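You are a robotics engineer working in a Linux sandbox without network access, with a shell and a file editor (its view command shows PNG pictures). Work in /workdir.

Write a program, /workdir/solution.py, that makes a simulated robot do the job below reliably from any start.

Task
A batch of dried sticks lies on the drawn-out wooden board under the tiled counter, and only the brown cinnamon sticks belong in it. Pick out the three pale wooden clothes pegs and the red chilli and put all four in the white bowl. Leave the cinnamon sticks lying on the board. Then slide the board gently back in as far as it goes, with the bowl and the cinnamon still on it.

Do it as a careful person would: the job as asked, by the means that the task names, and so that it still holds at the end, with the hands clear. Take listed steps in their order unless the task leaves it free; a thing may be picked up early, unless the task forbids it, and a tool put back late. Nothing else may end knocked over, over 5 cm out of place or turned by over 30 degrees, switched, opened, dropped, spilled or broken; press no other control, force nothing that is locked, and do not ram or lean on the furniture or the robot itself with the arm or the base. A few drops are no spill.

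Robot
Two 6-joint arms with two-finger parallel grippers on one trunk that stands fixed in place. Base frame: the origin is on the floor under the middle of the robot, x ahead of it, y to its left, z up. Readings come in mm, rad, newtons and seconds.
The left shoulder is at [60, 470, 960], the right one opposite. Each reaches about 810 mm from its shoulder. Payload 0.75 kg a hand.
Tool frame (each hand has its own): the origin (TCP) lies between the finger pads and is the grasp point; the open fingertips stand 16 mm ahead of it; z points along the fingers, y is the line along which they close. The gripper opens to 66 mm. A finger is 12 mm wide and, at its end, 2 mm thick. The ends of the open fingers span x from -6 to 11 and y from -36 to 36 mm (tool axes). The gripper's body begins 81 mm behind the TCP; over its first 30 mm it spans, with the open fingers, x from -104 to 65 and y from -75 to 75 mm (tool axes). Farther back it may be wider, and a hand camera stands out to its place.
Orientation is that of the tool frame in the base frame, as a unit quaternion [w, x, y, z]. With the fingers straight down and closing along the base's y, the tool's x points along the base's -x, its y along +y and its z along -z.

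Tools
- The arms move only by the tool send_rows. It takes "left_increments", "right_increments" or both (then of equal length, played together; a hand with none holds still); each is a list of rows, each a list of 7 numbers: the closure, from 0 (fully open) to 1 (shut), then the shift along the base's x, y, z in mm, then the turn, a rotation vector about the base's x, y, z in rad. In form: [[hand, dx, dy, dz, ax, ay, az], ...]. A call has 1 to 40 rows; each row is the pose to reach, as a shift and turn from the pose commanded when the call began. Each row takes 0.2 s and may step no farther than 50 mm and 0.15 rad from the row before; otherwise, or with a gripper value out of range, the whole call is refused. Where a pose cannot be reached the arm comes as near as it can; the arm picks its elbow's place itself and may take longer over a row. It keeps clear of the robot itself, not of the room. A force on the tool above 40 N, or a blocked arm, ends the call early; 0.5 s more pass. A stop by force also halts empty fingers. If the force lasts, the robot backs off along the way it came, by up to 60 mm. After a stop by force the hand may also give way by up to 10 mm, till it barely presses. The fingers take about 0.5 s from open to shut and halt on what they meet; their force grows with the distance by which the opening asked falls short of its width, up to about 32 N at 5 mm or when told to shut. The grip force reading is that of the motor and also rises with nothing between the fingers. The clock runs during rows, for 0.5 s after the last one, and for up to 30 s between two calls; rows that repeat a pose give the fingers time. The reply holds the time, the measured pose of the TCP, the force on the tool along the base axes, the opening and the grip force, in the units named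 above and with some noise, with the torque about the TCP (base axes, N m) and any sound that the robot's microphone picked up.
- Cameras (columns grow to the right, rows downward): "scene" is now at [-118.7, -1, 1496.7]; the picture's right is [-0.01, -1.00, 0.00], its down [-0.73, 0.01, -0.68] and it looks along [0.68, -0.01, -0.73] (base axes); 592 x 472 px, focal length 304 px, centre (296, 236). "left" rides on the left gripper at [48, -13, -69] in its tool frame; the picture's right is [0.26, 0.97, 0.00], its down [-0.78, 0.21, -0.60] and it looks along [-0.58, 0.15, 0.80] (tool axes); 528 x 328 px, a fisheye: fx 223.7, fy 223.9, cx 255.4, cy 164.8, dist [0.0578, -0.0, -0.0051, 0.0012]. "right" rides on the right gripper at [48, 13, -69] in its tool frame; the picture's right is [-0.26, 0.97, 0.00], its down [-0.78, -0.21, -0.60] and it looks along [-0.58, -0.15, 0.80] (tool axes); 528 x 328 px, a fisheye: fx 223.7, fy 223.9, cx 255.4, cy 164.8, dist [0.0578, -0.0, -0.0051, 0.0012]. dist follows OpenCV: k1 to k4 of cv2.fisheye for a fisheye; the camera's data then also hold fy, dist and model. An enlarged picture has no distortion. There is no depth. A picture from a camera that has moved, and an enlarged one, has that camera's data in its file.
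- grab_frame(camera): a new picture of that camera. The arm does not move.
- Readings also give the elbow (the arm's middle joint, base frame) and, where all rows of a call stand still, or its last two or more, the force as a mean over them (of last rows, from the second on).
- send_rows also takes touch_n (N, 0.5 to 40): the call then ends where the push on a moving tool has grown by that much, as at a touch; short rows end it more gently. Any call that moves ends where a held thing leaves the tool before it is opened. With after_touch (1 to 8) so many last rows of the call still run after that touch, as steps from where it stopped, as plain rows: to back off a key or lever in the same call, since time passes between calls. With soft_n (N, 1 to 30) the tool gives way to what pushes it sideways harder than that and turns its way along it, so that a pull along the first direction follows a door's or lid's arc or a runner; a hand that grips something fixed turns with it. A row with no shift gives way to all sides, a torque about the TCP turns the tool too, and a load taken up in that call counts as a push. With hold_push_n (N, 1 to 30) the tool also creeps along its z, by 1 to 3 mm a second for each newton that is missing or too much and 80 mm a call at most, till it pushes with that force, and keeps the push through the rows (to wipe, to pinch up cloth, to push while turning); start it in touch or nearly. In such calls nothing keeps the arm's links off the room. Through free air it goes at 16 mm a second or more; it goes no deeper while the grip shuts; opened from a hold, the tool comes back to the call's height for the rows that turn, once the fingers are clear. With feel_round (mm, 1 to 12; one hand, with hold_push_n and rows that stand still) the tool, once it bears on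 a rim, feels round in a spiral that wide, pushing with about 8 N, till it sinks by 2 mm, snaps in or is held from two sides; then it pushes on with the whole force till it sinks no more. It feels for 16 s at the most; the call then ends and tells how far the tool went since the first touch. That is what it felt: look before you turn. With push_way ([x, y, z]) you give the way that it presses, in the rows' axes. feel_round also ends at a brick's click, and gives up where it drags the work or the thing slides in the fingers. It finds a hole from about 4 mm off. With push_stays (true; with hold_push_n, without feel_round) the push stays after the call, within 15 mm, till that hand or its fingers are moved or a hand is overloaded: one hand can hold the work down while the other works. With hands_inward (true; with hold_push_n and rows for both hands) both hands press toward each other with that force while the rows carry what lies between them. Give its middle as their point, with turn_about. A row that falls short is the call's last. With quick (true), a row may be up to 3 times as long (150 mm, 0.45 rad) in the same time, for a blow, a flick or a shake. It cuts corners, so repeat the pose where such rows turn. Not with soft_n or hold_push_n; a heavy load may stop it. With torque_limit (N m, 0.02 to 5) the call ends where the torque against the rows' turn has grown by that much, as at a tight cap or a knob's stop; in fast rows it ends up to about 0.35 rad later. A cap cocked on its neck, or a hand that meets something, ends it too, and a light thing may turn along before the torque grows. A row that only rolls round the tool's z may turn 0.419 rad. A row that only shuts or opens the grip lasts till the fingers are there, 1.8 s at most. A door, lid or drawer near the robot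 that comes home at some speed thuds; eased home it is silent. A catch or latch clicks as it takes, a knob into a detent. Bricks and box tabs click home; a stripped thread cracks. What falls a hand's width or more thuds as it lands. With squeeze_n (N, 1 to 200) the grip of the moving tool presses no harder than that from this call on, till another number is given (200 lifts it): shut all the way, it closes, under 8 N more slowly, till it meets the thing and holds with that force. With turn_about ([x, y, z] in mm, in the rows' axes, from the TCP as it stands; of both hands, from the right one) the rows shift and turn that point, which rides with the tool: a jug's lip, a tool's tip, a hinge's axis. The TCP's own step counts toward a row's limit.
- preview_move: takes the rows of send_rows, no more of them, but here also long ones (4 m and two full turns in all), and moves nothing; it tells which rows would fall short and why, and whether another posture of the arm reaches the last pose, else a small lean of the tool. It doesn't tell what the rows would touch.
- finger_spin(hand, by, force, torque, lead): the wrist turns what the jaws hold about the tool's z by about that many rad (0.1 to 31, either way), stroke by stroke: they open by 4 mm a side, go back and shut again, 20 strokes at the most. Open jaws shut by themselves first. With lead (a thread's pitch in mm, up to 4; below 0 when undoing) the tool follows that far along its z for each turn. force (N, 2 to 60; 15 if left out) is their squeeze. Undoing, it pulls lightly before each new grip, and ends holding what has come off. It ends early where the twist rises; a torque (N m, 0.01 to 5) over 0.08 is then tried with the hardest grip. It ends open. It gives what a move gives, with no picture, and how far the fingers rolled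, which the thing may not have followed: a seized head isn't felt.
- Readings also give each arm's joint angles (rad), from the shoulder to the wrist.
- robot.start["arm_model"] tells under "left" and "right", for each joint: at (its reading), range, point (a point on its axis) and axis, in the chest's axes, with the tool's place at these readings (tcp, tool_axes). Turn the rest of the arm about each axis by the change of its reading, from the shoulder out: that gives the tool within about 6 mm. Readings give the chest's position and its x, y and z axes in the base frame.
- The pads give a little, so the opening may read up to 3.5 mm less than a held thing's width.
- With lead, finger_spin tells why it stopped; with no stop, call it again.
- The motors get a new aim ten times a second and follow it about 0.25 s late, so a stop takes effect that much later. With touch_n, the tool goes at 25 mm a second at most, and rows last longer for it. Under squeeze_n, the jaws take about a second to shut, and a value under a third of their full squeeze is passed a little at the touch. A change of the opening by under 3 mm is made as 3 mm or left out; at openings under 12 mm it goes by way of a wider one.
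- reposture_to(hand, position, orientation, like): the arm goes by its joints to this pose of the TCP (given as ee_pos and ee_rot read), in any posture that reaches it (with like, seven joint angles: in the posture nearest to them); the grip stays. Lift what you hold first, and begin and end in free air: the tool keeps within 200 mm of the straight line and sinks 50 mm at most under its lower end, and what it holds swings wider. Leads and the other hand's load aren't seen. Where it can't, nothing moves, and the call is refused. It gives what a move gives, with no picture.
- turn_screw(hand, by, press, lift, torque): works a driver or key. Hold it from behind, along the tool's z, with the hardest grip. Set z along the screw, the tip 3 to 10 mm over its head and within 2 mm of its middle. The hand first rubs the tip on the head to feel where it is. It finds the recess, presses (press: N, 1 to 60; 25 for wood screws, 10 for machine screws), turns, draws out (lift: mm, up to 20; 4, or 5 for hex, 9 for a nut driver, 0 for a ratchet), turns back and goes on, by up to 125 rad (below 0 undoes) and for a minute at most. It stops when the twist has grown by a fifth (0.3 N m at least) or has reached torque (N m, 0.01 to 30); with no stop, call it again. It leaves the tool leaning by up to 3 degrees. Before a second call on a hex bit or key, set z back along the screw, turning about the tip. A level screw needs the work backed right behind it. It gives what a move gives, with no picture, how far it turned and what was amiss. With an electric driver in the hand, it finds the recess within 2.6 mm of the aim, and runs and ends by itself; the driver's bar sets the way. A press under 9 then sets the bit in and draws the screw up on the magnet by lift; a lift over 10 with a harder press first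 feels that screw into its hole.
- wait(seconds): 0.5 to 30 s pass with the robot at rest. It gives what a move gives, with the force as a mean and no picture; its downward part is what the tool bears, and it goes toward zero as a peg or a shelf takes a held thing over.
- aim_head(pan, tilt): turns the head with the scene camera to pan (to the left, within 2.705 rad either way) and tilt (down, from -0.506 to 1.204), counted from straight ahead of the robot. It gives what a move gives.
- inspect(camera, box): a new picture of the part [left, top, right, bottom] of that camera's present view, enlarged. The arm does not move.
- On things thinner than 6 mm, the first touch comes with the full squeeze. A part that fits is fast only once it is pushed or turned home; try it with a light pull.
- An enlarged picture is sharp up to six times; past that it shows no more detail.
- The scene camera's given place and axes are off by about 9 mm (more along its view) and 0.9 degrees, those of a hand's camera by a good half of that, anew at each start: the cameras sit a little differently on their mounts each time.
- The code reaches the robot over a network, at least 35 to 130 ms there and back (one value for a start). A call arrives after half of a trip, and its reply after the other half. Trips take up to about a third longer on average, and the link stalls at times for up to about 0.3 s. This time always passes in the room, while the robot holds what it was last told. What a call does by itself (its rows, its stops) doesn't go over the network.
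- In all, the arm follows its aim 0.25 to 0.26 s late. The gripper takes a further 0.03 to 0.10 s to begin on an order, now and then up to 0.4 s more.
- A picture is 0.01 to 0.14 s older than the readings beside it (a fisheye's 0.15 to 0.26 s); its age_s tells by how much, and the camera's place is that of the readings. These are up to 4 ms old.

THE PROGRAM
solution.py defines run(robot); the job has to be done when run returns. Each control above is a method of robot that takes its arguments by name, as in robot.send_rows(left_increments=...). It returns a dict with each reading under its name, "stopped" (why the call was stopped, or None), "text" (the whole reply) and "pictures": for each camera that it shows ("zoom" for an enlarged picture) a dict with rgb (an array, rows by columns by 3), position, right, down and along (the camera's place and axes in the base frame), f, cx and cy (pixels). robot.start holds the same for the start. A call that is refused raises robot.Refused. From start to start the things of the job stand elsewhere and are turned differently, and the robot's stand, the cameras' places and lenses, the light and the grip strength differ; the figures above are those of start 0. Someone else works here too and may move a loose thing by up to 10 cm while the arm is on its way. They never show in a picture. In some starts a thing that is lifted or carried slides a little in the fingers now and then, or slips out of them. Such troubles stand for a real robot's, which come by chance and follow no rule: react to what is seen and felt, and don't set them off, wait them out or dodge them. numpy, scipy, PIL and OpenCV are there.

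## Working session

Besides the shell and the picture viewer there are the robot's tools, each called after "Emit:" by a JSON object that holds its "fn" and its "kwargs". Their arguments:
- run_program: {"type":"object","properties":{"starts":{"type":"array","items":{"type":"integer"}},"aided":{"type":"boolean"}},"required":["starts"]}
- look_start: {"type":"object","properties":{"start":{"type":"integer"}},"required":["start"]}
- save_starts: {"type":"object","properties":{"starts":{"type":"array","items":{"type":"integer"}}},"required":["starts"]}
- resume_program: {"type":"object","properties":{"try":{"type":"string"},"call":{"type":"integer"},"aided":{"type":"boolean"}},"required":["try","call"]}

Start 0 reads:
clock: 0.0
left_ee_pos: [343.6, 239.4, 1101.2]
left_ee_rot: [-0.004, 0.001, 1.0, 0.004]
left_wrist_force: [-0.8, -0.1, -0.6]
left_torque: [0.03, -0.03, 0.02]
left_opening: 66.1
left_grasp_force: 0.0
left_joint angles: [0.682, 0.038, 0.0, 1.389, 0.0, 1.726, 0.681]
left_elbow: [115.0, 425.1, 1257.9]
right_ee_pos: [287.1, -38.2, 1045.8]
right_ee_rot: [-0.003, 0.0, 1.0, -0.006]
right_wrist_force: [-0.1, -0.6, 0.0]
right_torque: [0.01, 0.03, -0.01]
right_opening: 66.1
right_grasp_force: 0.1
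right_joint angles: [1.086, 0.494, 0.0, 0.909, 0.0, 1.751, 1.086]
right_elbow: [150.9, -297.9, 1196.1]
chest position: [-0.1, -0.0, 960.0]
chest axes: [[1.0, 0.0, 0.0], [0.0, 1.0, 0.0], [0.0, 0.0, 1.0]]
head pan, tilt: [-0.012, 0.822]
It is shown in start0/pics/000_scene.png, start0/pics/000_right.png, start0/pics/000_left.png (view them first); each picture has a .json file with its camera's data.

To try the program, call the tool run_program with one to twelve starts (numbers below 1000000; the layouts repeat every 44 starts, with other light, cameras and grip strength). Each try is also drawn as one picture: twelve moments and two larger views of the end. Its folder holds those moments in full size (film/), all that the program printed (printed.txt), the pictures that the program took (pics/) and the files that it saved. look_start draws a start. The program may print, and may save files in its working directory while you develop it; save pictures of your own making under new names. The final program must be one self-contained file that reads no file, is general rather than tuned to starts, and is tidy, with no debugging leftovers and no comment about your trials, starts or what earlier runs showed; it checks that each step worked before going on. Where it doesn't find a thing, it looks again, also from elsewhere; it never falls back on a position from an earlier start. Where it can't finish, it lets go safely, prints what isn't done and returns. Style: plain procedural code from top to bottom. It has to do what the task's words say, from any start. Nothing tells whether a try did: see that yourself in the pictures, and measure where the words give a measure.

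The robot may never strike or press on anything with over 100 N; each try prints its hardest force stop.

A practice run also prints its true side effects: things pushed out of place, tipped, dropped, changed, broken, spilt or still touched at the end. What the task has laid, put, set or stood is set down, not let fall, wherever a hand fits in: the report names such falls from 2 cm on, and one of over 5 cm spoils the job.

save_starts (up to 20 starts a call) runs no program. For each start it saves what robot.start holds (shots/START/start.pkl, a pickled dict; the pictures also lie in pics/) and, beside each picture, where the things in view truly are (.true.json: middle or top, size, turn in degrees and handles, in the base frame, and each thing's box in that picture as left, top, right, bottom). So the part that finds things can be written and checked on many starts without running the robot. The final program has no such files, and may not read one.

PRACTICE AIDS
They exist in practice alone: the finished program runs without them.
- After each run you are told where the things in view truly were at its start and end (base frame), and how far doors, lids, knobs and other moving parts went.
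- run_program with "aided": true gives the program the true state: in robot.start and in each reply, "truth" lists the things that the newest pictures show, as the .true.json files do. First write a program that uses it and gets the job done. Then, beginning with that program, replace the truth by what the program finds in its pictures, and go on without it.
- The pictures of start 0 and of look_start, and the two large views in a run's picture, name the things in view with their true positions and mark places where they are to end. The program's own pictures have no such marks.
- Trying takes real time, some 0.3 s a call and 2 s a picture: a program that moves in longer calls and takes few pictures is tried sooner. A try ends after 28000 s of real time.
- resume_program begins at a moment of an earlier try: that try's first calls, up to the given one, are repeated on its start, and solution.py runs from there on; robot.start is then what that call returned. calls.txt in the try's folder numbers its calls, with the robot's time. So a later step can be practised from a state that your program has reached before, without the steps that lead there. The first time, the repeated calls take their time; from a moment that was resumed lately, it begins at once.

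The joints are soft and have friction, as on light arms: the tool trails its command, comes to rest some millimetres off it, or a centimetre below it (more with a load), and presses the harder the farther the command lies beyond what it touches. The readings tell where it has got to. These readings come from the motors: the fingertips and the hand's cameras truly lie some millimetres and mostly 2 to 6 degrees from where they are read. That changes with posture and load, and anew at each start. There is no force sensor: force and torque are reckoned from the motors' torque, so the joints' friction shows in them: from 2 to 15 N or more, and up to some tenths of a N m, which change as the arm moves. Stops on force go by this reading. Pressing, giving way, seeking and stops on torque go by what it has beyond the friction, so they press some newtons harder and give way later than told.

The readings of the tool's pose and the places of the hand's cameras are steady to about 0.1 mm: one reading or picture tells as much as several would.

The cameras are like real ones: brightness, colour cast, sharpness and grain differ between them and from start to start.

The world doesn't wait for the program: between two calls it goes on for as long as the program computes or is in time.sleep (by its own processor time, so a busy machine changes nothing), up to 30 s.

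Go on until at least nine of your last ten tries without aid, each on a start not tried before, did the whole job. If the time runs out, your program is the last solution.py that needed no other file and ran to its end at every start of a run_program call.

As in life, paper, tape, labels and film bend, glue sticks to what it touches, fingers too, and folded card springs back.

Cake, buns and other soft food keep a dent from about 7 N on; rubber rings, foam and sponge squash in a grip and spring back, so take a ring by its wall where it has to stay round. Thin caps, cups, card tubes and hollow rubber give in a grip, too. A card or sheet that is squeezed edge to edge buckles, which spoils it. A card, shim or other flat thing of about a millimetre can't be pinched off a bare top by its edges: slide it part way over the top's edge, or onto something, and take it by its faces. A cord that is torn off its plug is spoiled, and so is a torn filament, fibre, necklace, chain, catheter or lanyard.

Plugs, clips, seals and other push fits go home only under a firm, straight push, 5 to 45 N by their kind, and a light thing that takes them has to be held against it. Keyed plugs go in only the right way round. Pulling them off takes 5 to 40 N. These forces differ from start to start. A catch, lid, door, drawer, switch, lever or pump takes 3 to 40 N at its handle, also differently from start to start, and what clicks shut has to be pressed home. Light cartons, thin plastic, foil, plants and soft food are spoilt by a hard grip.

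```bash
cd /workdir; ls -laR . | head -50; cat start0/pics/*.json; nproc; free -g; python3 -c "import cv2, scipy, numpy; print(cv2.__version__, scipy.__version__, numpy.__version__)"; pip list 2>/dev/null
```

```text
.:
total 16
drwxr-xr-x  4 agent agent 4096 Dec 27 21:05 .
drwxr-xr-x 22 root  root  4096 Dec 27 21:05 ..
drwxr-xr-x  2 agent agent 4096 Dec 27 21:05 pics
drwxr-xr-x  3 agent agent 4096 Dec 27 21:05 start0

./pics:
total 8
drwxr-xr-x 2 agent agent 4096 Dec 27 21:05 .
drwxr-xr-x 4 agent agent 4096 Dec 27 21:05 ..

./start0:
total 12
drwxr-xr-x 3 agent agent 4096 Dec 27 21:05 .
drwxr-xr-x 4 agent agent 4096 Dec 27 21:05 ..
drwxr-xr-x 2 agent agent 4096 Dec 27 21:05 pics

./start0/pics:
total 956
drwxr-xr-x 2 agent agent   4096 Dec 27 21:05 .
drwxr-xr-x 3 agent agent   4096 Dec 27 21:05 ..
-rw-r--r-- 1 agent agent    270 Jan  1  1970 000_left.json
-rw-r--r-- 1 agent agent 297247 Jan  1  1970 000_left.png
-rw-r--r-- 1 agent agent    272 Jan  1  1970 000_right.json
-rw-r--r-- 1 agent agent 235581 Jan  1  1970 000_right.png
-rw-r--r-- 1 agent agent    196 Jan  1  1970 000_scene.json
-rw-r--r-- 1 agent agent 419031 Jan  1  1970 000_scene.png
{"position": [296.0, 225.9, 1171.0], "right": [-0.2554, 0.9668, 0.0099], "down": [0.7807, 0.2002, 0.5919], "along": [0.5703, 0.1589, -0.8059], "f": 223.7, "cx": 255.4, "cy": 164.8, "fy": 223.9, "dist": [0.0578, -0.0, -0.0051, 0.0012], "model": "fisheye", "age_s": 0.212}{"position": [238.2, -25.3, 1116.0], "right": [0.2552, 0.9668, -0.0117], "down": [0.7796, -0.1986, 0.5939], "along": [0.5719, -0.1607, -0.8044], "f": 223.7, "cx": 255.4, "cy": 164.8, "fy": 223.9, "dist": [0.0578, -0.0, -0.0051, 0.0012], "model": "fisheye", "age_s": 0.238}{"position": [-118.7, -1.0, 1496.7], "right": [-0.0121, -0.9999, 0.0], "down": [-0.7321, 0.0089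, -0.6811], "along": [0.681, -0.0083, -0.7322], "f": 304.5, "cx": 296.0, "cy": 236.0, "age_s": 0.036}2
               total        used        free      shared  buff/cache   available
Mem:               3           0           3           0           0           3
Swap:              0           0           0
4.12.0 1.16.1 2.3.5
```

View /workdir/start0/pics/000_scene.png

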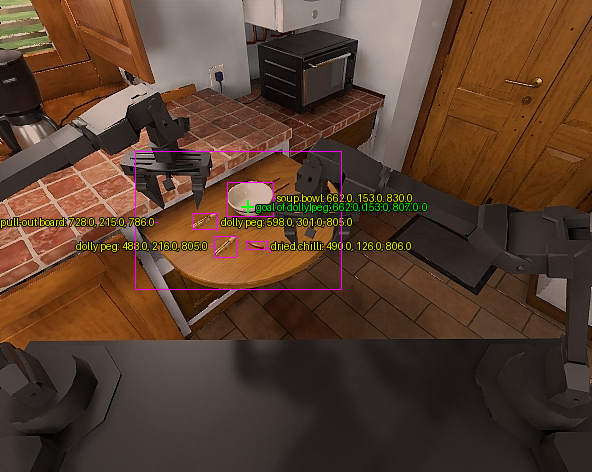

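View /workdir/start0/pics/000_right.png

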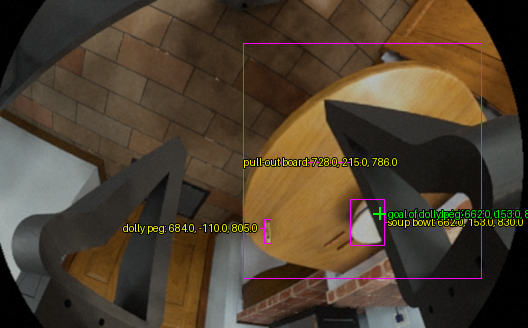

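View /workdir/start0/pics/000_left.png

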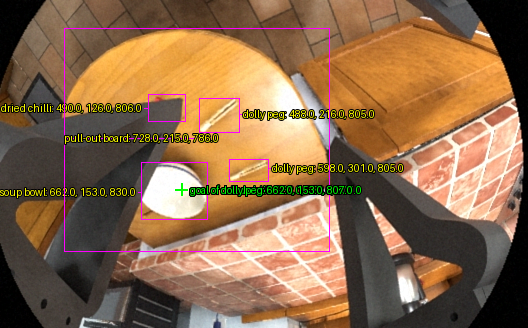

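Emit:
{"fn": "save_starts", "kwargs": {"starts": [0,1,2,3,4,5,6,7,8,9,10,11,12,13,14,15,16,17,18,19]}}

```text
shots/0: start.pkl, pics/000_scene.true.json, pics/000_right.true.json, pics/000_left.true.json
shots/1: start.pkl, pics/000_scene.true.json, pics/000_right.true.json, pics/000_left.true.json
shots/2: start.pkl, pics/000_scene.true.json, pics/000_right.true.json, pics/000_left.true.json
shots/3: start.pkl, pics/000_scene.true.json, pics/000_right.true.json, pics/000_left.true.json
shots/4: start.pkl, pics/000_scene.true.json, pics/000_right.true.json, pics/000_left.true.json
shots/5: start.pkl, pics/000_scene.true.json, pics/000_right.true.json, pics/000_left.true.json
shots/6: start.pkl, pics/000_scene.true.json, pics/000_right.true.json, pics/000_left.true.json
shots/7: start.pkl, pics/000_scene.true.json, pics/000_right.true.json, pics/000_left.true.json
shots/8: start.pkl, pics/000_scene.true.json, pics/000_right.true.json, pics/000_left.true.json
shots/9: start.pkl, pics/000_scene.true.json, pics/000_right.true.json, pics/000_left.true.json
shots/10: start.pkl, pics/000_scene.true.json, pics/000_right.true.json, pics/000_left.true.json
shots/11: start.pkl, pics/000_scene.true.json, pics/000_right.true.json, pics/000_left.true.json
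shots/12: start.pkl, pics/000_scene.true.json, pics/000_right.true.json, pics/000_left.true.json
shots/13: start.pkl, pics/000_scene.true.json, pics/000_right.true.json, pics/000_left.true.json
shots/14: start.pkl, pics/000_scene.true.json, pics/000_right.true.json, pics/000_left.true.json
shots/15: start.pkl, pics/000_scene.true.json, pics/000_right.true.json, pics/000_left.true.json
shots/16: start.pkl, pics/000_scene.true.json, pics/000_right.true.json, pics/000_left.true.json
shots/17: start.pkl, pics/000_scene.true.json, pics/000_right.true.json, pics/000_left.true.json
shots/18: start.pkl, pics/000_scene.true.json, pics/000_right.true.json, pics/000_left.true.json
shots/19: start.pkl, pics/000_scene.true.json, pics/000_right.true.json, pics/000_left.true.json
```

Emit:
{"fn": "look_start", "kwargs": {"start": 1}}

```text
clock: 0.0
left_ee_pos: [335.8, 112.4, 1046.1]
left_ee_rot: [-0.004, -0.001, 1.0, 0.005]
left_wrist_force: [0.2, 0.4, 0.7]
left_torque: [0.04, 0.05, -0.02]
left_opening: 65.9
left_grasp_force: 0.0
left_joint angles: [0.915, 0.335, 0.0, 1.161, 0.0, 1.658, 0.915]
left_elbow: [155.0, 346.9, 1223.9]
right_ee_pos: [268.5, -110.6, 1087.2]
right_ee_rot: [-0.003, 0.0, 1.0, -0.004]
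right_wrist_force: [-0.2, -1.2, -0.2]
right_torque: [-0.03, 0.03, 0.0]
right_opening: 65.9
right_grasp_force: 0.0
right_joint angles: [1.045, 0.209, 0.0, 1.208, 0.002, 1.733, 1.044]
right_elbow: [120.9, -365.1, 1241.0]
chest position: [-0.1, 0.0, 960.0]
chest axes: [[1.0, 0.0004, 0.0], [-0.0004, 1.0, 0.0], [0.0, 0.0, 1.0]]
head pan, tilt: [-0.175, 0.93]
pictures: runs/002_start1/pics/000_scene.png, runs/002_start1/pics/000_right.png, runs/002_start1/pics/000_left.png
```

```bash
cd /workdir; cat shots/0/pics/000_scene.true.json; echo; cat shots/1/pics/000_scene.true.json; echo; python3 -c "
import pickle
d=pickle.load(open('shots/0/start.pkl','rb'))
for k,v in d.items():
    if k=='pictures':
        for c,p in v.items(): print(c,{a:(b if a!='rgb' else b.shape) for a,b in p.items()})
    else: print(k,':',v)
"
```

```text
{"time_s": 0.0, "things": [{"name": "dried chilli", "centre": [490.0, 126.0, 806.0], "size": [68.0, 12.0, 13.0], "yaw": -116.0, "tilt": 0, "foot_top_z": [800.0, 813.0], "box": [246, 241, 267, 249]}, {"name": "soup bowl", "centre": [662.0, 153.0, 830.0], "size": [150.0, 143.0, 61.0], "yaw": -45.0, "tilt": 0, "foot_top_z": [800.0, 861.0], "box": [227, 182, 273, 216]}, {"name": "dolly peg", "centre": [488.0, 216.0, 805.0], "size": [90.0, 12.0, 11.0], "yaw": -34.0, "tilt": 0, "foot_top_z": [800.0, 811.0], "box": [214, 236, 236, 257]}, {"name": "dolly peg", "centre": [598.0, 301.0, 805.0], "size": [90.0, 12.0, 11.0], "yaw": -45.0, "tilt": 0, "foot_top_z": [800.0, 811.0], "box": [192, 213, 217, 229]}, {"name": "dolly peg", "centre": [684.0, -110.0, 805.0], "size": [90.0, 12.0, 11.0], "yaw": -10.0, "tilt": 0, "foot_top_z": [800.0, 811.0]}, {"name": "pull-out board", "centre": [728.0, 215.0, 786.0], "handles": [[458.0, -55.0, 786.0]], "moves": "slides", "axis":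 [-0.71, -0.71, 0.0], "now": 200.0, "shut_open": [0.0, 200.0], "box": [135, 151, 341, 289]}]}
{"time_s": 0.0, "things": [{"name": "dried chilli", "centre": [487.0, 46.0, 806.0], "size": [68.0, 12.0, 13.0], "yaw": 47.0, "tilt": 0, "foot_top_z": [800.0, 813.0], "box": [230, 207, 248, 219]}, {"name": "soup bowl", "centre": [615.0, -48.0, 830.0], "size": [150.0, 143.0, 61.0], "yaw": 54.0, "tilt": 0, "foot_top_z": [800.0, 861.0], "box": [241, 152, 288, 189]}, {"name": "dolly peg", "centre": [501.0, 118.0, 805.0], "size": [90.0, 12.0, 11.0], "yaw": -38.0, "tilt": 0, "foot_top_z": [800.0, 811.0], "box": [204, 201, 225, 224]}, {"name": "dolly peg", "centre": [593.0, 91.0, 805.0], "size": [90.0, 12.0, 11.0], "yaw": 49.0, "tilt": 0, "foot_top_z": [800.0, 811.0], "box": [215, 184, 236, 197]}, {"name": "dolly peg", "centre": [706.0, -169.0, 805.0], "size": [90.0, 12.0, 11.0], "yaw": -45.0, "tilt": 0, "foot_top_z": [800.0, 811.0]}, {"name": "pull-out board", "centre": [763.0, 180.0, 786.0], "handles": [[494.0, -90.0, 786.0]], "moves": "slides", "axis": [-0.71, -0.71, 0.0], "now": 200.0, "shut_open": [0.0, 200.0], "box": [94, 107, 304, 251]}]}
stopped : None
text : clock: 0.0
left_ee_pos: [343.6, 239.4, 1101.2]
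left_ee_rot: [-0.004, 0.001, 1.0, 0.004]
left_wrist_force: [-0.8, -0.1, -0.6]
left_torque: [0.03, -0.03, 0.02]
left_opening: 66.1
left_grasp_force: 0.0
left_joint angles: [0.682, 0.038, 0.0, 1.389, 0.0, 1.726, 0.681]
left_elbow: [115.0, 425.1, 1257.9]
right_ee_pos: [287.1, -38.2, 1045.8]
right_ee_rot: [-0.003, 0.0, 1.0, -0.006]
right_wrist_force: [-0.1, -0.6, 0.0]
right_torque: [0.01, 0.03, -0.01]
right_opening: 66.1
right_grasp_force: 0.1
right_joint angles: [1.086, 0.494, 0.0, 0.909, 0.0, 1.751, 1.086]
right_elbow: [150.9, -297.9, 1196.1]
chest position: [-0.1, -0.0, 960.0]
chest axes: [[1.0, 0.0, 0.0], [0.0, 1.0, 0.0], [0.0, 0.0, 1.0]]
head pan, tilt: [-0.012, 0.822]
clock : 0.0
left_ee_pos : [343.6, 239.4, 1101.2]
left_ee_rot : [-0.004, 0.001, 1.0, 0.004]
left_wrist_force : [-0.8, -0.1, -0.6]
left_torque : [0.03, -0.03, 0.02]
left_opening : 66.1
left_grasp_force : 0.0
left_joint angles : [0.682, 0.038, 0.0, 1.389, 0.0, 1.726, 0.681]
left_elbow : [115.0, 425.1, 1257.9]
right_ee_pos : [287.1, -38.2, 1045.8]
right_ee_rot : [-0.003, 0.0, 1.0, -0.006]
right_wrist_force : [-0.1, -0.6, 0.0]
right_torque : [0.01, 0.03, -0.01]
right_opening : 66.1
right_grasp_force : 0.1
right_joint angles : [1.086, 0.494, 0.0, 0.909, 0.0, 1.751, 1.086]
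right_elbow : [150.9, -297.9, 1196.1]
chest position : [-0.1, -0.0, 960.0]
chest axes : [[1.0, 0.0, 0.0], [0.0, 1.0, 0.0], [0.0, 0.0, 1.0]]
head pan, tilt : [-0.012, 0.822]
scene {'position': array([-1.1870e+02, -1.0000e+00,  1.4967e+03]), 'right': array([-0.0121, -0.9999,  0.    ]), 'down': array([-0.7321,  0.0089, -0.6811]), 'along': array([ 0.681 , -0.0083, -0.7322]), 'f': 304.5, 'cx': 296.0, 'cy': 236.0, 'age_s': 0.036, 'rgb': (472, 592, 3)}
right {'position': array([ 238.2,  -25.3, 1116. ]), 'right': array([ 0.2552,  0.9668, -0.0117]), 'down': array([ 0.7796, -0.1986,  0.5939]), 'along': array([ 0.5719, -0.1607, -0.8044]), 'f': 223.7, 'cx': 255.4, 'cy': 164.8, 'fy': 223.9, 'dist': array([ 0.0578, -0.    , -0.0051,  0.0012]), 'model': 'fisheye', 'age_s': 0.238, 'rgb': (328, 528, 3)}
left {'position': array([ 296. ,  225.9, 1171. ]), 'right': array([-0.2554,  0.9668,  0.0099]), 'down': array([0.7807, 0.2002, 0.5919]), 'along': array([ 0.5703,  0.1589, -0.8059]), 'f': 223.7, 'cx': 255.4, 'cy': 164.8, 'fy': 223.9, 'dist': array([ 0.0578, -0.    , -0.0051,  0.0012]), 'model': 'fisheye', 'age_s': 0.212, 'rgb': (328, 528, 3)}
arm_model : {'left': {'at': [0.68277, 0.0377, 0.0, 1.38841, 0.00017, 1.72631, 0.68068], 'range': [[-3.05433, 3.05433], [-1.81514, 1.22173], [0.0, 0.0], [0.03491, 3.10669], [-3.05433, 3.05433], [-1.8326, 2.19911], [-3.05433, 3.05433]], 'point': [[60.0, 470.0, -48.0], [60.0, 470.0, 0.0], [60.0, 470.0, 0.0], [114.9, 425.3, 297.5], [268.5, 300.5, 326.4], [345.3, 238.0, 340.8], [344.4, 238.7, 236.1]], 'axis': [[0.0, 0.0, -1.0], [0.6309, 0.7759, 0.0], [0.0, 0.0, 0.0], [0.6309, 0.7759, 0.0], [-0.7678, 0.6243, -0.1442], [0.6309, 0.7759, -0.0001], [0.0084, -0.0067, 0.9999]], 'slides': [False, False, False, False, False, False, False], 'tcp': [343.7, 239.4, 141.1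], 'tool_axes': [[-1.0, 0.0012, 0.0076], [0.0012, 1.0, 0.0066], [-0.0076, 0.0067, -0.9999]]}, 'right': {'at': [1.08629, 0.4948, 0.0, 0.90914, 0.00052, 1.75109, 1.08559], 'range': [[-3.05433, 3.05433], [-1.81514, 1.22173], [0.0, 0.0], [0.03491, 3.10669], [-3.05433, 3.05433], [-1.8326, 2.19911], [-3.05433, 3.05433]], 'point': [[60.0, -470.0, -48.1], [60.0, -470.0, 0.0], [60.0, -470.0, 0.0], [150.8, -297.6, 235.7], [242.6, -123.0, 269.0], [288.5, -35.8, 285.6], [287.8, -37.0, 180.8]], 'axis': [[0.0, 0.0, 1.0], [-0.8849, 0.4657, 0.0], [0.0, 0.0, 0.0], [-0.8849, 0.4657, 0.0], [0.4593, 0.8726, 0.1661], [-0.885, 0.4657, 0.0005], [-0.0067, -0.0117, -0.9999]], 'slides': [False, False, False, False, False, False, False], 'tcp': [287.3, -38.1, 85.8], 'tool_axes': [[-1.0, 0.0, 0.0059], [0.0, 0.9999, -0.0117], [-0.0059, -0.0117, -0.9999]]}}
```

Emit:
{"fn": "save_starts", "kwargs": {"starts": [20,21,22,23,24,25,26,27,28,29,30,31,32,33,34,35,36,37,38,39]}}

```text
shots/20: start.pkl, pics/000_scene.true.json, pics/000_right.true.json, pics/000_left.true.json
shots/21: start.pkl, pics/000_scene.true.json, pics/000_right.true.json, pics/000_left.true.json
shots/22: start.pkl, pics/000_scene.true.json, pics/000_right.true.json, pics/000_left.true.json
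shots/23: start.pkl, pics/000_scene.true.json, pics/000_right.true.json, pics/000_left.true.json
shots/24: start.pkl, pics/000_scene.true.json, pics/000_right.true.json, pics/000_left.true.json
shots/25: start.pkl, pics/000_scene.true.json, pics/000_right.true.json, pics/000_left.true.json
shots/26: start.pkl, pics/000_scene.true.json, pics/000_right.true.json, pics/000_left.true.json
shots/27: start.pkl, pics/000_scene.true.json, pics/000_right.true.json, pics/000_left.true.json
shots/28: start.pkl, pics/000_scene.true.json, pics/000_right.true.json, pics/000_left.true.json
shots/29: start.pkl, pics/000_scene.true.json, pics/000_right.true.json, pics/000_left.true.json
shots/30: start.pkl, pics/000_scene.true.json, pics/000_right.true.json, pics/000_left.true.json
shots/31: start.pkl, pics/000_scene.true.json, pics/000_right.true.json, pics/000_left.true.json
shots/32: start.pkl, pics/000_scene.true.json, pics/000_right.true.json, pics/000_left.true.json
shots/33: start.pkl, pics/000_scene.true.json, pics/000_right.true.json, pics/000_left.true.json
shots/34: start.pkl, pics/000_scene.true.json, pics/000_right.true.json, pics/000_left.true.json
shots/35: start.pkl, pics/000_scene.true.json, pics/000_right.true.json, pics/000_left.true.json
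shots/36: start.pkl, pics/000_scene.true.json, pics/000_right.true.json, pics/000_left.true.json
shots/37: start.pkl, pics/000_scene.true.json, pics/000_right.true.json, pics/000_left.true.json
shots/38: start.pkl, pics/000_scene.true.json, pics/000_right.true.json, pics/000_left.true.json
shots/39: start.pkl, pics/000_scene.true.json, pics/000_right.true.json, pics/000_left.true.json
```

Emit:
{"fn": "save_starts", "kwargs": {"starts": [40,41,42,43]}}

```text
shots/40: start.pkl, pics/000_scene.true.json, pics/000_right.true.json, pics/000_left.true.json
shots/41: start.pkl, pics/000_scene.true.json, pics/000_right.true.json, pics/000_left.true.json
shots/42: start.pkl, pics/000_scene.true.json, pics/000_right.true.json, pics/000_left.true.json
shots/43: start.pkl, pics/000_scene.true.json, pics/000_right.true.json, pics/000_left.true.json
```

```bash
cd /workdir; mkdir -p dev; cat > dev/summ.py <<'E'
import pickle, json, numpy as np
for s in range(44):
    d=pickle.load(open(f'shots/{s}/start.pkl','rb'))
    T={}
    th=json.load(open(f'shots/{s}/pics/000_scene.true.json'))['things']
    out=[]
    for t in th:
        if t['name']=='pull-out board':
            out.append(f"B{t['centre']} h{t['handles'][0]} ax{t['axis'][:2]} {t['now']}/{t['shut_open']}")
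    for t in th:
        if t['name']!='pull-out board':
            out.append(f"{t['name'].split()[-1]}({t['centre'][0]:.0f},{t['centre'][1]:.0f},{t['centre'][2]:.0f};{t['yaw']:.0f}){'' if t['size'] in ([68,12,13],[90,12,11],[150,143,61]) else t['size']}")
    print(s,' '.join(out))
    print('    L',d['left_ee_pos'],'R',d['right_ee_pos'],d['head pan, tilt'],d['chest position'], d['pictures']['scene']['f'], d['pictures']['scene']['rgb'].shape, d['pictures']['left']['f'],d['pictures']['left']['rgb'].shape)
E
python3 dev/summ.py
```

```text
0 B[728.0, 215.0, 786.0] h[458.0, -55.0, 786.0] ax[-0.71, -0.71] 200.0/[0.0, 200.0] chilli(490,126,806;-116) bowl(662,153,830;-45) peg(488,216,805;-34) peg(598,301,805;-45) peg(684,-110,805;-10)
    L [343.6, 239.4, 1101.2] R [287.1, -38.2, 1045.8] [-0.012, 0.822] [-0.1, -0.0, 960.0] 304.5 (472, 592, 3) 223.7 (328, 528, 3)
1 B[763.0, 180.0, 786.0] h[494.0, -90.0, 786.0] ax[-0.71, -0.71] 200.0/[0.0, 200.0] chilli(487,46,806;47) bowl(615,-48,830;54) peg(501,118,805;-38) peg(593,91,805;49) peg(706,-169,805;-45)
    L [335.8, 112.4, 1046.1] R [268.5, -110.6, 1087.2] [-0.175, 0.93] [-0.1, 0.0, 960.0] 305.0 (472, 592, 3) 223.7 (328, 528, 3)
2 B[693.0, 179.0, 786.0] h[423.0, -91.0, 786.0] ax[-0.71, -0.71] 200.0/[0.0, 200.0] chilli(386,109,806;-37) bowl(620,111,830;-45) peg(443,199,805;-135) peg(556,260,805;-45) peg(600,-68,805;-107)
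    L [312.3, 167.6, 1088.9] R [340.4, -96.5, 1046.5] [0.037, 0.883] [-0.1, -0.1, 960.0] 292.8 (472, 592, 3) 223.7 (328, 528, 3)
3 B[728.0, 144.0, 786.0] h[458.0, -126.0, 786.0] ax[-0.71, -0.71] 200.0/[0.0, 200.0] chilli(460,78,806;-137) bowl(558,-30,830;144) peg(428,114,805;21) peg(554,187,805;-45) peg(695,-170,805;140)
    L [318.9, 155.8, 1047.1] R [277.5, -83.8, 1076.6] [0.225, 0.836] [-0.1, -0.1, 959.9] 222.4 (472, 592, 3) 223.7 (328, 528, 3)
4 B[728.0, 144.0, 786.0] h[458.0, -126.0, 786.0] ax[-0.71, -0.71] 200.0/[0.0, 200.0] chilli(452,26,806;59) bowl(624,45,830;37) peg(550,182,805;-45) peg(585,218,805;-45) peg(670,-146,805;-109)
    L [268.8, 109.7, 1077.5] R [270.3, -105.7, 1090.5] [-0.091, 0.946] [-0.3, -0.1, 960.0] 265.6 (472, 592, 3) 223.7 (328, 528, 3)
5 B[728.0, 144.0, 786.0] h[458.0, -126.0, 786.0] ax[-0.71, -0.71] 200.0/[0.0, 200.0] chilli(511,-68,806;122) bowl(622,-16,830;35) peg(520,151,805;-24) peg(426,127,805;144) peg(671,-202,805;-59)
    L [263.9, 121.6, 1110.9] R [268.7, -109.3, 1093.5] [-0.079, 0.756] [0.2, -0.1, 960.0] 258.5 (472, 592, 3) 223.7 (328, 528, 3)
6 B[693.0, 179.0, 786.0] h[423.0, -91.0, 786.0] ax[-0.71, -0.71] 200.0/[0.0, 200.0] chilli(418,23,806;150) bowl(605,9,830;47) peg(448,178,805;59) peg(461,68,805;-61) peg(624,-158,805;-49)
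    L [366.0, 203.4, 1046.6] R [265.3, -116.6, 1079.5] [-0.002, 0.986] [0.2, -0.0, 960.2] 270.8 (472, 592, 3) 223.7 (328, 528, 3)
7 B[728.0, 144.0, 786.0] h[458.0, -126.0, 786.0] ax[-0.71, -0.71] 200.0/[0.0, 200.0] chilli(460,-3,806;-42) bowl(623,36,830;-59) peg(400,78,805;-27) peg(530,162,805;-45) peg(535,-75,805;-40)
    L [317.0, 158.2, 1046.9] R [270.6, -105.6, 1096.0] [-0.229, 0.768] [0.0, 0.0, 960.1] 240.8 (472, 592, 3) 223.7 (328, 528, 3)
8 B[728.0, 144.0, 786.0] h[458.0, -126.0, 786.0] ax[-0.71, -0.71] 200.0/[0.0, 200.0] chilli(434,101,806;22) bowl(540,-45,830;41) peg(471,153,805;124) peg(528,161,805;-45) peg(665,-185,805;-141)
    L [314.1, 164.3, 1048.0] R [314.5, -162.9, 1110.6] [0.068, 0.867] [0.2, 0.0, 960.1] 271.4 (472, 592, 3) 223.7 (328, 528, 3)
9 B[728.0, 144.0, 786.0] h[458.0, -126.0, 786.0] ax[-0.71, -0.71] 200.0/[0.0, 200.0] chilli(461,152,806;-100) bowl(682,102,830;-45) peg(583,215,805;-45) peg(618,250,805;-45) peg(718,-93,805;80)
    L [387.8, 277.0, 1047.2] R [282.1, -65.4, 1071.0] [0.267, 0.976] [0.0, -0.2, 960.2] 277.9 (472, 592, 3) 223.7 (328, 528, 3)
10 B[693.0, 179.0, 786.0] h[423.0, -91.0, 786.0] ax[-0.71, -0.71] 200.0/[0.0, 200.0] chilli(396,37,806;-17) bowl(619,30,830;-57) peg(419,127,805;113) peg(471,197,805;-34) peg(588,-152,805;93) stick(671,-134,804;-45)[80.0, 10.0, 9.0] stick(706,-98,804;-45)[80.0, 10.0, 9.0]
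    L [266.1, 116.7, 1077.7] R [341.8, -93.0, 1045.7] [-0.141, 0.827] [-0.0, -0.0, 959.9] 299.6 (472, 592, 3) 223.7 (328, 528, 3)
11 B[728.0, 144.0, 786.0] h[458.0, -126.0, 786.0] ax[-0.71, -0.71] 200.0/[0.0, 200.0] chilli(404,52,806;-22) bowl(547,-25,830;40) peg(477,90,805;58) peg(514,144,805;-45) peg(634,-184,805;74)
    L [323.3, 144.6, 1046.5] R [316.9, -158.0, 1046.9] [-0.045, 0.887] [-0.2, -0.1, 960.0] 271.7 (472, 592, 3) 223.7 (328, 528, 3)
12 B[728.0, 144.0, 786.0] h[458.0, -126.0, 786.0] ax[-0.71, -0.71] 200.0/[0.0, 200.0] chilli(527,49,806;-147) bowl(682,102,830;-45) peg(583,215,805;-45) peg(618,251,805;-45) peg(670,-64,805;98)
    L [317.6, 158.2, 1069.3] R [268.4, -110.6, 1099.5] [-0.031, 0.944] [-0.2, 0.0, 960.0] 299.0 (472, 592, 3) 223.7 (328, 528, 3)
13 B[728.0, 144.0, 786.0] h[458.0, -126.0, 786.0] ax[-0.71, -0.71] 200.0/[0.0, 200.0] chilli(401,35,806;-94) bowl(534,-33,830;-140) peg(433,116,805;110) peg(510,142,805;-45) peg(628,-178,805;12) stick(687,-105,804;-45)[80.0, 10.0, 9.0]
    L [316.5, 159.2, 1047.3] R [365.9, -202.8, 1047.3] [-0.194, 0.99] [-0.0, 0.0, 960.0] 269.5 (472, 592, 3) 223.7 (328, 528, 3)
14 B[693.0, 179.0, 786.0] h[423.0, -91.0, 786.0] ax[-0.71, -0.71] 200.0/[0.0, 200.0] chilli(402,32,806;8) bowl(537,94,830;142) peg(358,127,805;-36) peg(405,183,805;-52) peg(685,-112,805;-122) stick(595,-58,804;-45)[80.0, 10.0, 9.0] stick(631,-23,804;-45)[80.0, 10.0, 9.0]
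    L [362.9, 208.9, 1047.5] R [324.7, -140.8, 1047.1] [-0.147, 1.018] [0.1, -0.3, 960.0] 264.2 (472, 592, 3) 223.7 (328, 528, 3)
15 B[693.0, 179.0, 786.0] h[423.0, -91.0, 786.0] ax[-0.71, -0.71] 200.0/[0.0, 200.0] chilli(496,180,806;-153) bowl(556,38,830;52) peg(412,163,805;-137) peg(543,246,805;-45) peg(607,-103,805;-162)
    L [341.1, 242.7, 1071.1] R [337.1, -109.6, 1046.6] [-0.066, 1.023] [0.1, 0.1, 960.1] 257.8 (472, 592, 3) 223.7 (328, 528, 3)
16 B[763.0, 180.0, 786.0] h[494.0, -90.0, 786.0] ax[-0.71, -0.71] 200.0/[0.0, 200.0] chilli(519,162,806;-61) bowl(573,-6,830;45) peg(431,140,805;-144) peg(576,208,805;-45) peg(673,-114,805;79)
    L [362.6, 208.8, 1047.7] R [269.6, -108.2, 1102.1] [-0.056, 0.791] [0.0, -0.0, 960.0] 296.4 (472, 592, 3) 223.7 (328, 528, 3)
17 B[728.0, 144.0, 786.0] h[458.0, -126.0, 786.0] ax[-0.71, -0.71] 200.0/[0.0, 200.0] chilli(392,40,806;-79) bowl(584,27,830;43) peg(468,161,805;38) peg(561,193,805;-45) peg(619,-132,805;46)
    L [267.1, 114.0, 1072.2] R [266.6, -113.1, 1077.6] [-0.141, 0.932] [-0.3, -0.0, 960.3] 288.9 (472, 592, 3) 223.7 (328, 528, 3)
18 B[728.0, 144.0, 786.0] h[458.0, -126.0, 786.0] ax[-0.71, -0.71] 200.0/[0.0, 200.0] chilli(516,161,806;130) bowl(605,25,830;-45) peg(414,45,805;11) peg(495,122,805;149) peg(556,-109,805;116)
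    L [307.8, 176.0, 1071.9] R [272.2, -100.7, 1082.2] [0.243, 0.991] [0.1, -0.1, 959.9] 269.4 (472, 592, 3) 223.7 (328, 528, 3)
19 B[693.0, 180.0, 786.0] h[423.0, -90.0, 786.0] ax[-0.71, -0.71] 200.0/[0.0, 200.0] chilli(361,89,806;-27) bowl(601,92,830;-45) peg(414,149,805;-80) peg(537,241,805;-45) peg(677,-119,805;-121)
    L [312.7, 166.1, 1113.9] R [283.8, -58.5, 1046.6] [0.072, 0.976] [-0.1, -0.0, 959.9] 240.9 (472, 592, 3) 223.7 (328, 528, 3)
20 B[728.0, 144.0, 786.0] h[458.0, -126.0, 786.0] ax[-0.71, -0.71] 200.0/[0.0, 200.0] chilli(422,32,806;-24) bowl(527,-53,830;-45) peg(448,120,805;39) peg(576,85,805;-131) peg(605,-187,805;-45) stick(640,-152,804;-45)[80.0, 10.0, 9.0] stick(675,-117,804;-45)[80.0, 10.0, 9.0]
    L [330.6, 126.5, 1046.8] R [319.8, -152.2, 1047.3] [-0.192, 0.787] [-0.0, -0.2, 960.1] 280.2 (472, 592, 3) 223.7 (328, 528, 3)
21 B[763.0, 180.0, 786.0] h[494.0, -90.0, 786.0] ax[-0.71, -0.71] 200.0/[0.0, 200.0] chilli(483,91,806;139) bowl(690,111,830;-45) peg(496,180,805;127) peg(626,259,805;-45) peg(682,-120,805;95)
    L [263.8, 121.8, 1075.1] R [283.6, -56.2, 1046.4] [-0.115, 0.949] [0.1, 0.1, 959.9] 274.6 (472, 592, 3) 223.7 (328, 528, 3)
22 B[728.0, 144.0, 786.0] h[458.0, -126.0, 786.0] ax[-0.71, -0.71] 200.0/[0.0, 200.0] chilli(553,0,806;165) bowl(648,69,830;-45) peg(495,105,805;123) peg(585,217,805;-45) peg(624,-102,805;-149)
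    L [367.6, 200.8, 1047.4] R [270.8, -104.9, 1071.1] [0.284, 0.796] [-0.1, -0.1, 960.1] 307.4 (472, 592, 3) 223.7 (328, 528, 3)
23 B[763.0, 179.0, 786.0] h[494.0, -91.0, 786.0] ax[-0.71, -0.71] 200.0/[0.0, 200.0] chilli(437,40,806;-45) bowl(560,-20,830;-45) peg(461,93,805;-45) peg(625,93,805;145) peg(654,-138,805;-50)
    L [272.3, 100.7, 1097.3] R [267.7, -111.0, 1068.5] [-0.312, 1.005] [-0.0, -0.1, 960.0] 262.4 (472, 592, 3) 223.7 (328, 528, 3)
24 B[728.0, 144.0, 786.0] h[458.0, -126.0, 786.0] ax[-0.71, -0.71] 200.0/[0.0, 200.0] chilli(427,55,806;-61) bowl(510,-70,830;-58) peg(599,81,805;-160) peg(536,168,805;-45) peg(647,-118,805;77)
    L [271.0, 104.1, 1096.4] R [272.0, -101.4, 1093.5] [0.187, 0.834] [0.0, 0.2, 960.1] 291.8 (472, 592, 3) 223.7 (328, 528, 3)
25 B[763.0, 179.0, 786.0] h[494.0, -91.0, 786.0] ax[-0.71, -0.71] 200.0/[0.0, 200.0] chilli(428,80,806;-159) bowl(566,-14,830;-45) peg(558,163,805;135) peg(496,107,805;-61) peg(643,-148,805;-45)
    L [271.2, 102.8, 1089.9] R [274.8, -92.3, 1075.6] [-0.162, 0.846] [0.2, 0.1, 960.1] 279.5 (472, 592, 3) 223.7 (328, 528, 3)
26 B[763.0, 179.0, 786.0] h[494.0, -91.0, 786.0] ax[-0.71, -0.71] 200.0/[0.0, 200.0] chilli(507,45,806;-38) bowl(610,-52,830;-41) peg(439,111,805;9) peg(554,170,805;154) peg(701,-163,805;-45)
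    L [267.1, 114.0, 1087.0] R [263.7, -120.4, 1101.7] [-0.016, 0.843] [0.2, -0.1, 960.0] 266.1 (472, 592, 3) 223.7 (328, 528, 3)
27 B[728.0, 144.0, 786.0] h[458.0, -126.0, 786.0] ax[-0.71, -0.71] 200.0/[0.0, 200.0] chilli(433,68,806;-12) bowl(579,4,830;48) peg(485,126,805;99) peg(528,160,805;-45) peg(606,-148,805;87)
    L [320.4, 150.8, 1047.0] R [317.1, -157.9, 1071.0] [0.22, 0.764] [0.0, 0.1, 960.0] 265.4 (472, 592, 3) 223.7 (328, 528, 3)
28 B[693.0, 179.0, 786.0] h[423.0, -91.0, 786.0] ax[-0.71, -0.71] 200.0/[0.0, 200.0] chilli(426,121,806;-38) bowl(585,60,830;43) peg(407,188,805;54) peg(521,224,805;-45) peg(615,-136,805;-19)
    L [316.0, 160.9, 1046.9] R [273.8, -94.9, 1082.7] [-0.255, 0.944] [0.1, 0.1, 959.9] 232.3 (472, 592, 3) 223.7 (328, 528, 3)Traceback (most recent call last):
  File "/workdir/dev/summ.py", line 12, in <module>
    out.append(f"{t['name'].split()[-1]}({t['centre'][0]:.0f},{t['centre'][1]:.0f},{t['centre'][2]:.0f};{t['yaw']:.0f}){'' if t['size'] in ([68,12,13],[90,12,11],[150,143,61]) else t['size']}")
                                                                                                         ~^^^^^^^
KeyError: 'yaw'
```

```bash
cd /workdir; cat > dev/mont.py <<'E'
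import pickle, cv2, numpy as np,sys
for k in range(4):
    ims=[]
    for s in range(k*12,k*12+12):
        if s<44:
            d=pickle.load(open(f'shots/{s}/start.pkl','rb'))
            im=cv2.resize(d['pictures']['scene']['rgb'][:,:,::-1].copy(),(592,472))[:380]
        else: im=np.zeros((380,592,3),np.uint8)
        im=im.copy()
        cv2.putText(im,str(s),(5,25),0,0.9,(0,255,255),2)
        ims.append(im)
    M=np.vstack([np.hstack(ims[i*3:i*3+3]) for i in range(4)])
    cv2.imwrite(f'dev/m{k}.png',M)
E
python3 dev/mont.py
```

```text
(no output)
```

```bash
cd /workdir; cat shots/29/pics/000_scene.true.json; echo; sed -i "s/t\['yaw'\]:.0f/t.get('yaw',999):.0f/; s/t\['size'\] in/t.get('size') in/; s/else t\['size'\]/else t.get('size')/; s/range(44)/range(29,44)/" dev/summ.py; python3 dev/summ.py
```

```text
{"time_s": 0.0, "things": [{"name": "dried chilli", "centre": [503.0, 102.0, 806.0], "size": [68.0, 12.0, 13.0], "yaw": -100.0, "tilt": 0, "foot_top_z": [800.0, 813.0], "box": [238, 224, 255, 227]}, {"name": "soup bowl", "centre": [607.0, -13.0, 830.0], "size": [150.0, 143.0, 61.0], "yaw": -136.0, "tilt": 0, "foot_top_z": [800.0, 861.0], "box": [253, 181, 291, 211]}, {"name": "dolly peg", "centre": [470.0, 44.0, 805.0], "size": [90.0, 12.0, 11.0], "yaw": 145.0, "tilt": 0, "foot_top_z": [800.0, 811.0], "box": [254, 221, 269, 239]}, {"name": "dolly peg", "centre": [470.0, 161.0, 805.0], "size": [90.0, 12.0, 11.0], "yaw": 66.0, "tilt": 0, "foot_top_z": [800.0, 811.0], "box": [219, 230, 242, 238]}, {"name": "dolly peg", "centre": [646.0, -172.0, 805.0], "size": [90.0, 12.0, 11.0], "yaw": -20.0, "tilt": 0, "foot_top_z": [800.0, 811.0]}, {"name": "pull-out board", "centre": [728.0, 144.0, 786.0], "handles": [[458.0, -126.0, 786.0]], "moves": "slides", "axis": [-0.71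, -0.71, 0.0], "now": 200.0, "shut_open": [0.0, 200.0], "box": [156, 149, 323, 264]}, {"name": "spark button", "centre": [226.0, 912.0, 916.0], "handles": [[226.0, 912.0, 920.0]], "moves": "slides", "axis": [0.0, 0.0, -1.0], "now": -0.0, "shut_open": [0.0, 4.0]}, {"name": "small burner knob", "centre": [294.0, 980.0, 917.0], "handles": [[294.0, 980.0, 924.0]], "moves": "turns", "axis": [0.0, 0.0, -1.0], "pivot": [294.0, 980.0, 908.0], "now": 0.0, "shut_open": [0.0, 160.0]}, {"name": "big burner knob", "centre": [343.0, 1029.0, 917.0], "handles": [[343.0, 1029.0, 924.0]], "moves": "turns", "axis": [0.0, 0.0, -1.0], "pivot": [343.0, 1029.0, 908.0], "now": 0.0, "shut_open": [0.0, 160.0]}, {"name": "back burner knob", "centre": [391.0, 1077.0, 917.0], "handles": [[391.0, 1077.0, 924.0]], "moves": "turns", "axis": [0.0, 0.0, -1.0], "pivot": [391.0, 1077.0, 908.0], "now": 0.0, "shut_open": [0.0, 160.0]}, {"name": "cinnamon stick", "centre": [695.0, -158.0, 804.0], "size": [80.0, 10.0, 9.0], "yaw": -45.0, "tilt": 0, "foot_top_z": [800.0, 809.0]}]}
29 B[728.0, 144.0, 786.0] h[458.0, -126.0, 786.0] ax[-0.71, -0.71] 200.0/[0.0, 200.0] chilli(503,102,806;-100) bowl(607,-13,830;-136) peg(470,44,805;145) peg(470,161,805;66) peg(646,-172,805;-20) button(226,912,916;999)None knob(294,980,917;999)None knob(343,1029,917;999)None knob(391,1077,917;999)None stick(695,-158,804;-45)[80.0, 10.0, 9.0]
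    L [326.3, 718.7, 1058.1] R [317.5, -156.9, 1046.8] [-0.145, 0.906] [-0.1, -0.2, 960.0] 235.1 (472, 592, 3) 223.7 (328, 528, 3)
30 B[763.0, 179.0, 786.0] h[494.0, -91.0, 786.0] ax[-0.71, -0.71] 200.0/[0.0, 200.0] chilli(466,88,806;-138) bowl(596,22,830;43) peg(525,223,805;164) peg(598,231,805;-45) peg(684,-148,805;136)
    L [312.5, 166.9, 1072.9] R [335.8, -112.8, 1046.5] [0.323, 1.014] [0.1, 0.1, 959.9] 263.3 (472, 592, 3) 223.7 (328, 528, 3)
31 B[763.0, 179.0, 786.0] h[494.0, -91.0, 786.0] ax[-0.71, -0.71] 200.0/[0.0, 200.0] chilli(493,98,806;166) bowl(628,48,830;-45) peg(535,148,805;-60) peg(564,197,805;-45) peg(666,-133,805;-56)
    L [323.7, 142.3, 1047.0] R [332.2, -122.2, 1047.0] [0.26, 0.738] [-0.0, 0.1, 960.1] 291.0 (472, 592, 3) 223.7 (328, 528, 3)
32 B[728.0, 144.0, 786.0] h[458.0, -126.0, 786.0] ax[-0.71, -0.71] 200.0/[0.0, 200.0] chilli(449,-23,806;9) bowl(612,24,830;123) peg(442,81,805;123) peg(535,167,805;-45) peg(615,-164,805;-125)
    L [312.0, 167.8, 1083.2] R [320.2, -150.8, 1047.1] [0.073, 0.81] [-0.3, 0.1, 960.0] 248.0 (472, 592, 3) 223.7 (328, 528, 3)
33 B[763.0, 179.0, 786.0] h[494.0, -91.0, 786.0] ax[-0.71, -0.71] 200.0/[0.0, 200.0] chilli(412,118,806;-45) bowl(535,59,830;-45) peg(436,172,805;-45) peg(533,199,805;44) peg(638,-102,805;130) stick(648,-40,804;-45)[80.0, 10.0, 9.0] stick(684,-5,804;-45)[80.0, 10.0, 9.0]
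    L [357.5, 217.6, 1047.0] R [327.1, -136.0, 1047.0] [0.335, 0.89] [0.0, 0.1, 959.8] 239.8 (472, 592, 3) 223.7 (328, 528, 3)
34 B[763.0, 180.0, 786.0] h[494.0, -90.0, 786.0] ax[-0.71, -0.71] 200.0/[0.0, 200.0] chilli(431,97,806;88) bowl(559,47,830;-143) peg(452,156,805;-45) peg(505,195,805;-120) peg(591,-72,805;44)
    L [347.1, 234.1, 1088.7] R [281.6, -68.3, 1091.6] [0.363, 0.789] [0.0, 0.2, 960.0] 265.5 (472, 592, 3) 223.7 (328, 528, 3)
35 B[728.0, 144.0, 786.0] h[458.0, -126.0, 786.0] ax[-0.71, -0.71] 200.0/[0.0, 200.0] chilli(470,26,806;74) bowl(648,69,830;-45) peg(470,123,805;156) peg(585,217,805;-45) peg(638,-177,805;-4)
    L [325.3, 141.7, 1046.9] R [329.5, -129.4, 1047.1] [-0.208, 0.805] [-0.0, -0.1, 960.1] 284.1 (472, 592, 3) 223.7 (328, 528, 3)
36 B[763.0, 180.0, 786.0] h[494.0, -90.0, 786.0] ax[-0.71, -0.71] 200.0/[0.0, 200.0] chilli(445,60,806;30) bowl(667,88,830;-45) peg(503,207,805;-62) peg(604,236,805;-45) peg(696,-117,805;54)
    L [301.2, 186.1, 1091.1] R [280.6, -74.0, 1046.6] [-0.093, 0.902] [0.0, 0.1, 960.0] 235.5 (472, 592, 3) 223.7 (328, 528, 3)
37 B[728.0, 144.0, 786.0] h[458.0, -126.0, 786.0] ax[-0.71, -0.71] 200.0/[0.0, 200.0] chilli(437,148,806;167) bowl(571,12,830;49) peg(518,150,805;-45) peg(553,185,805;-45) peg(664,-140,805;8)
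    L [364.6, 204.9, 1046.6] R [342.4, -90.3, 1045.9] [0.26, 0.946] [0.1, 0.1, 960.2] 248.8 (472, 592, 3) 223.7 (328, 528, 3)
38 B[728.0, 144.0, 786.0] h[458.0, -126.0, 786.0] ax[-0.71, -0.71] 200.0/[0.0, 200.0] chilli(395,-3,806;-45) bowl(609,29,830;-137) peg(462,11,805;125) peg(455,159,805;-77) peg(595,-197,805;-45) stick(631,-161,804;-45)[80.0, 10.0, 9.0] stick(666,-126,804;-45)[80.0, 10.0, 9.0]
    L [278.0, 82.4, 1068.4] R [328.7, -131.5, 1046.9] [0.134, 0.785] [0.1, 0.0, 960.0] 301.6 (472, 592, 3) 223.7 (328, 528, 3)
39 B[728.0, 144.0, 786.0] h[458.0, -126.0, 786.0] ax[-0.71, -0.71] 200.0/[0.0, 200.0] chilli(527,145,806;-105) bowl(688,108,830;-45) peg(589,222,805;-45) peg(624,257,805;-45) peg(709,-97,805;-122)
    L [354.3, 223.1, 1047.7] R [285.3, -53.1, 1045.7] [0.293, 0.796] [-0.0, -0.0, 960.1] 265.5 (472, 592, 3) 223.7 (328, 528, 3)
40 B[763.0, 179.0, 786.0] h[494.0, -91.0, 786.0] ax[-0.71, -0.71] 200.0/[0.0, 200.0] chilli(508,64,806;-56) bowl(672,93,830;-45) peg(573,206,805;-45) peg(513,194,805;-25) peg(713,-136,805;163)
    L [314.4, 164.2, 1091.8] R [275.2, -91.4, 1084.7] [0.136, 0.833] [0.1, 0.2, 960.1] 289.6 (472, 592, 3) 223.7 (328, 528, 3)
41 B[728.0, 144.0, 786.0] h[458.0, -126.0, 786.0] ax[-0.71, -0.71] 200.0/[0.0, 200.0] chilli(594,56,806;116) bowl(537,-37,830;135) peg(397,40,805;-121) peg(485,127,805;-66) peg(651,-144,805;-129) stick(701,-91,804;-45)[80.0, 10.0, 9.0]
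    L [319.9, 151.7, 1047.8] R [327.1, -134.6, 1046.5] [0.103, 1.063] [-0.0, 0.1, 960.0] 224.4 (472, 592, 3) 223.7 (328, 528, 3)
42 B[728.0, 144.0, 786.0] h[458.0, -126.0, 786.0] ax[-0.71, -0.71] 200.0/[0.0, 200.0] chilli(418,36,806;128) bowl(586,50,830;51) peg(416,102,805;-41) peg(473,186,805;-76) peg(608,-164,805;175) stick(642,-105,804;-45)[80.0, 10.0, 9.0]
    L [263.9, 121.0, 1082.7] R [315.8, -161.8, 1093.5] [-0.197, 0.799] [-0.1, -0.1, 960.0] 231.2 (472, 592, 3) 223.7 (328, 528, 3)
43 B[728.0, 144.0, 786.0] h[458.0, -126.0, 786.0] ax[-0.71, -0.71] 200.0/[0.0, 200.0] chilli(387,68,806;-98) bowl(479,-13,830;136) peg(407,130,805;-45) peg(496,168,805;85) peg(560,-137,805;92) stick(619,-82,804;-45)[80.0, 10.0, 9.0] stick(655,-47,804;-45)[80.0, 10.0, 9.0]
    L [362.0, 210.5, 1047.0] R [326.1, -137.7, 1046.7] [-0.045, 0.817] [0.1, 0.1, 959.9] 264.6 (472, 592, 3) 223.7 (328, 528, 3)
```

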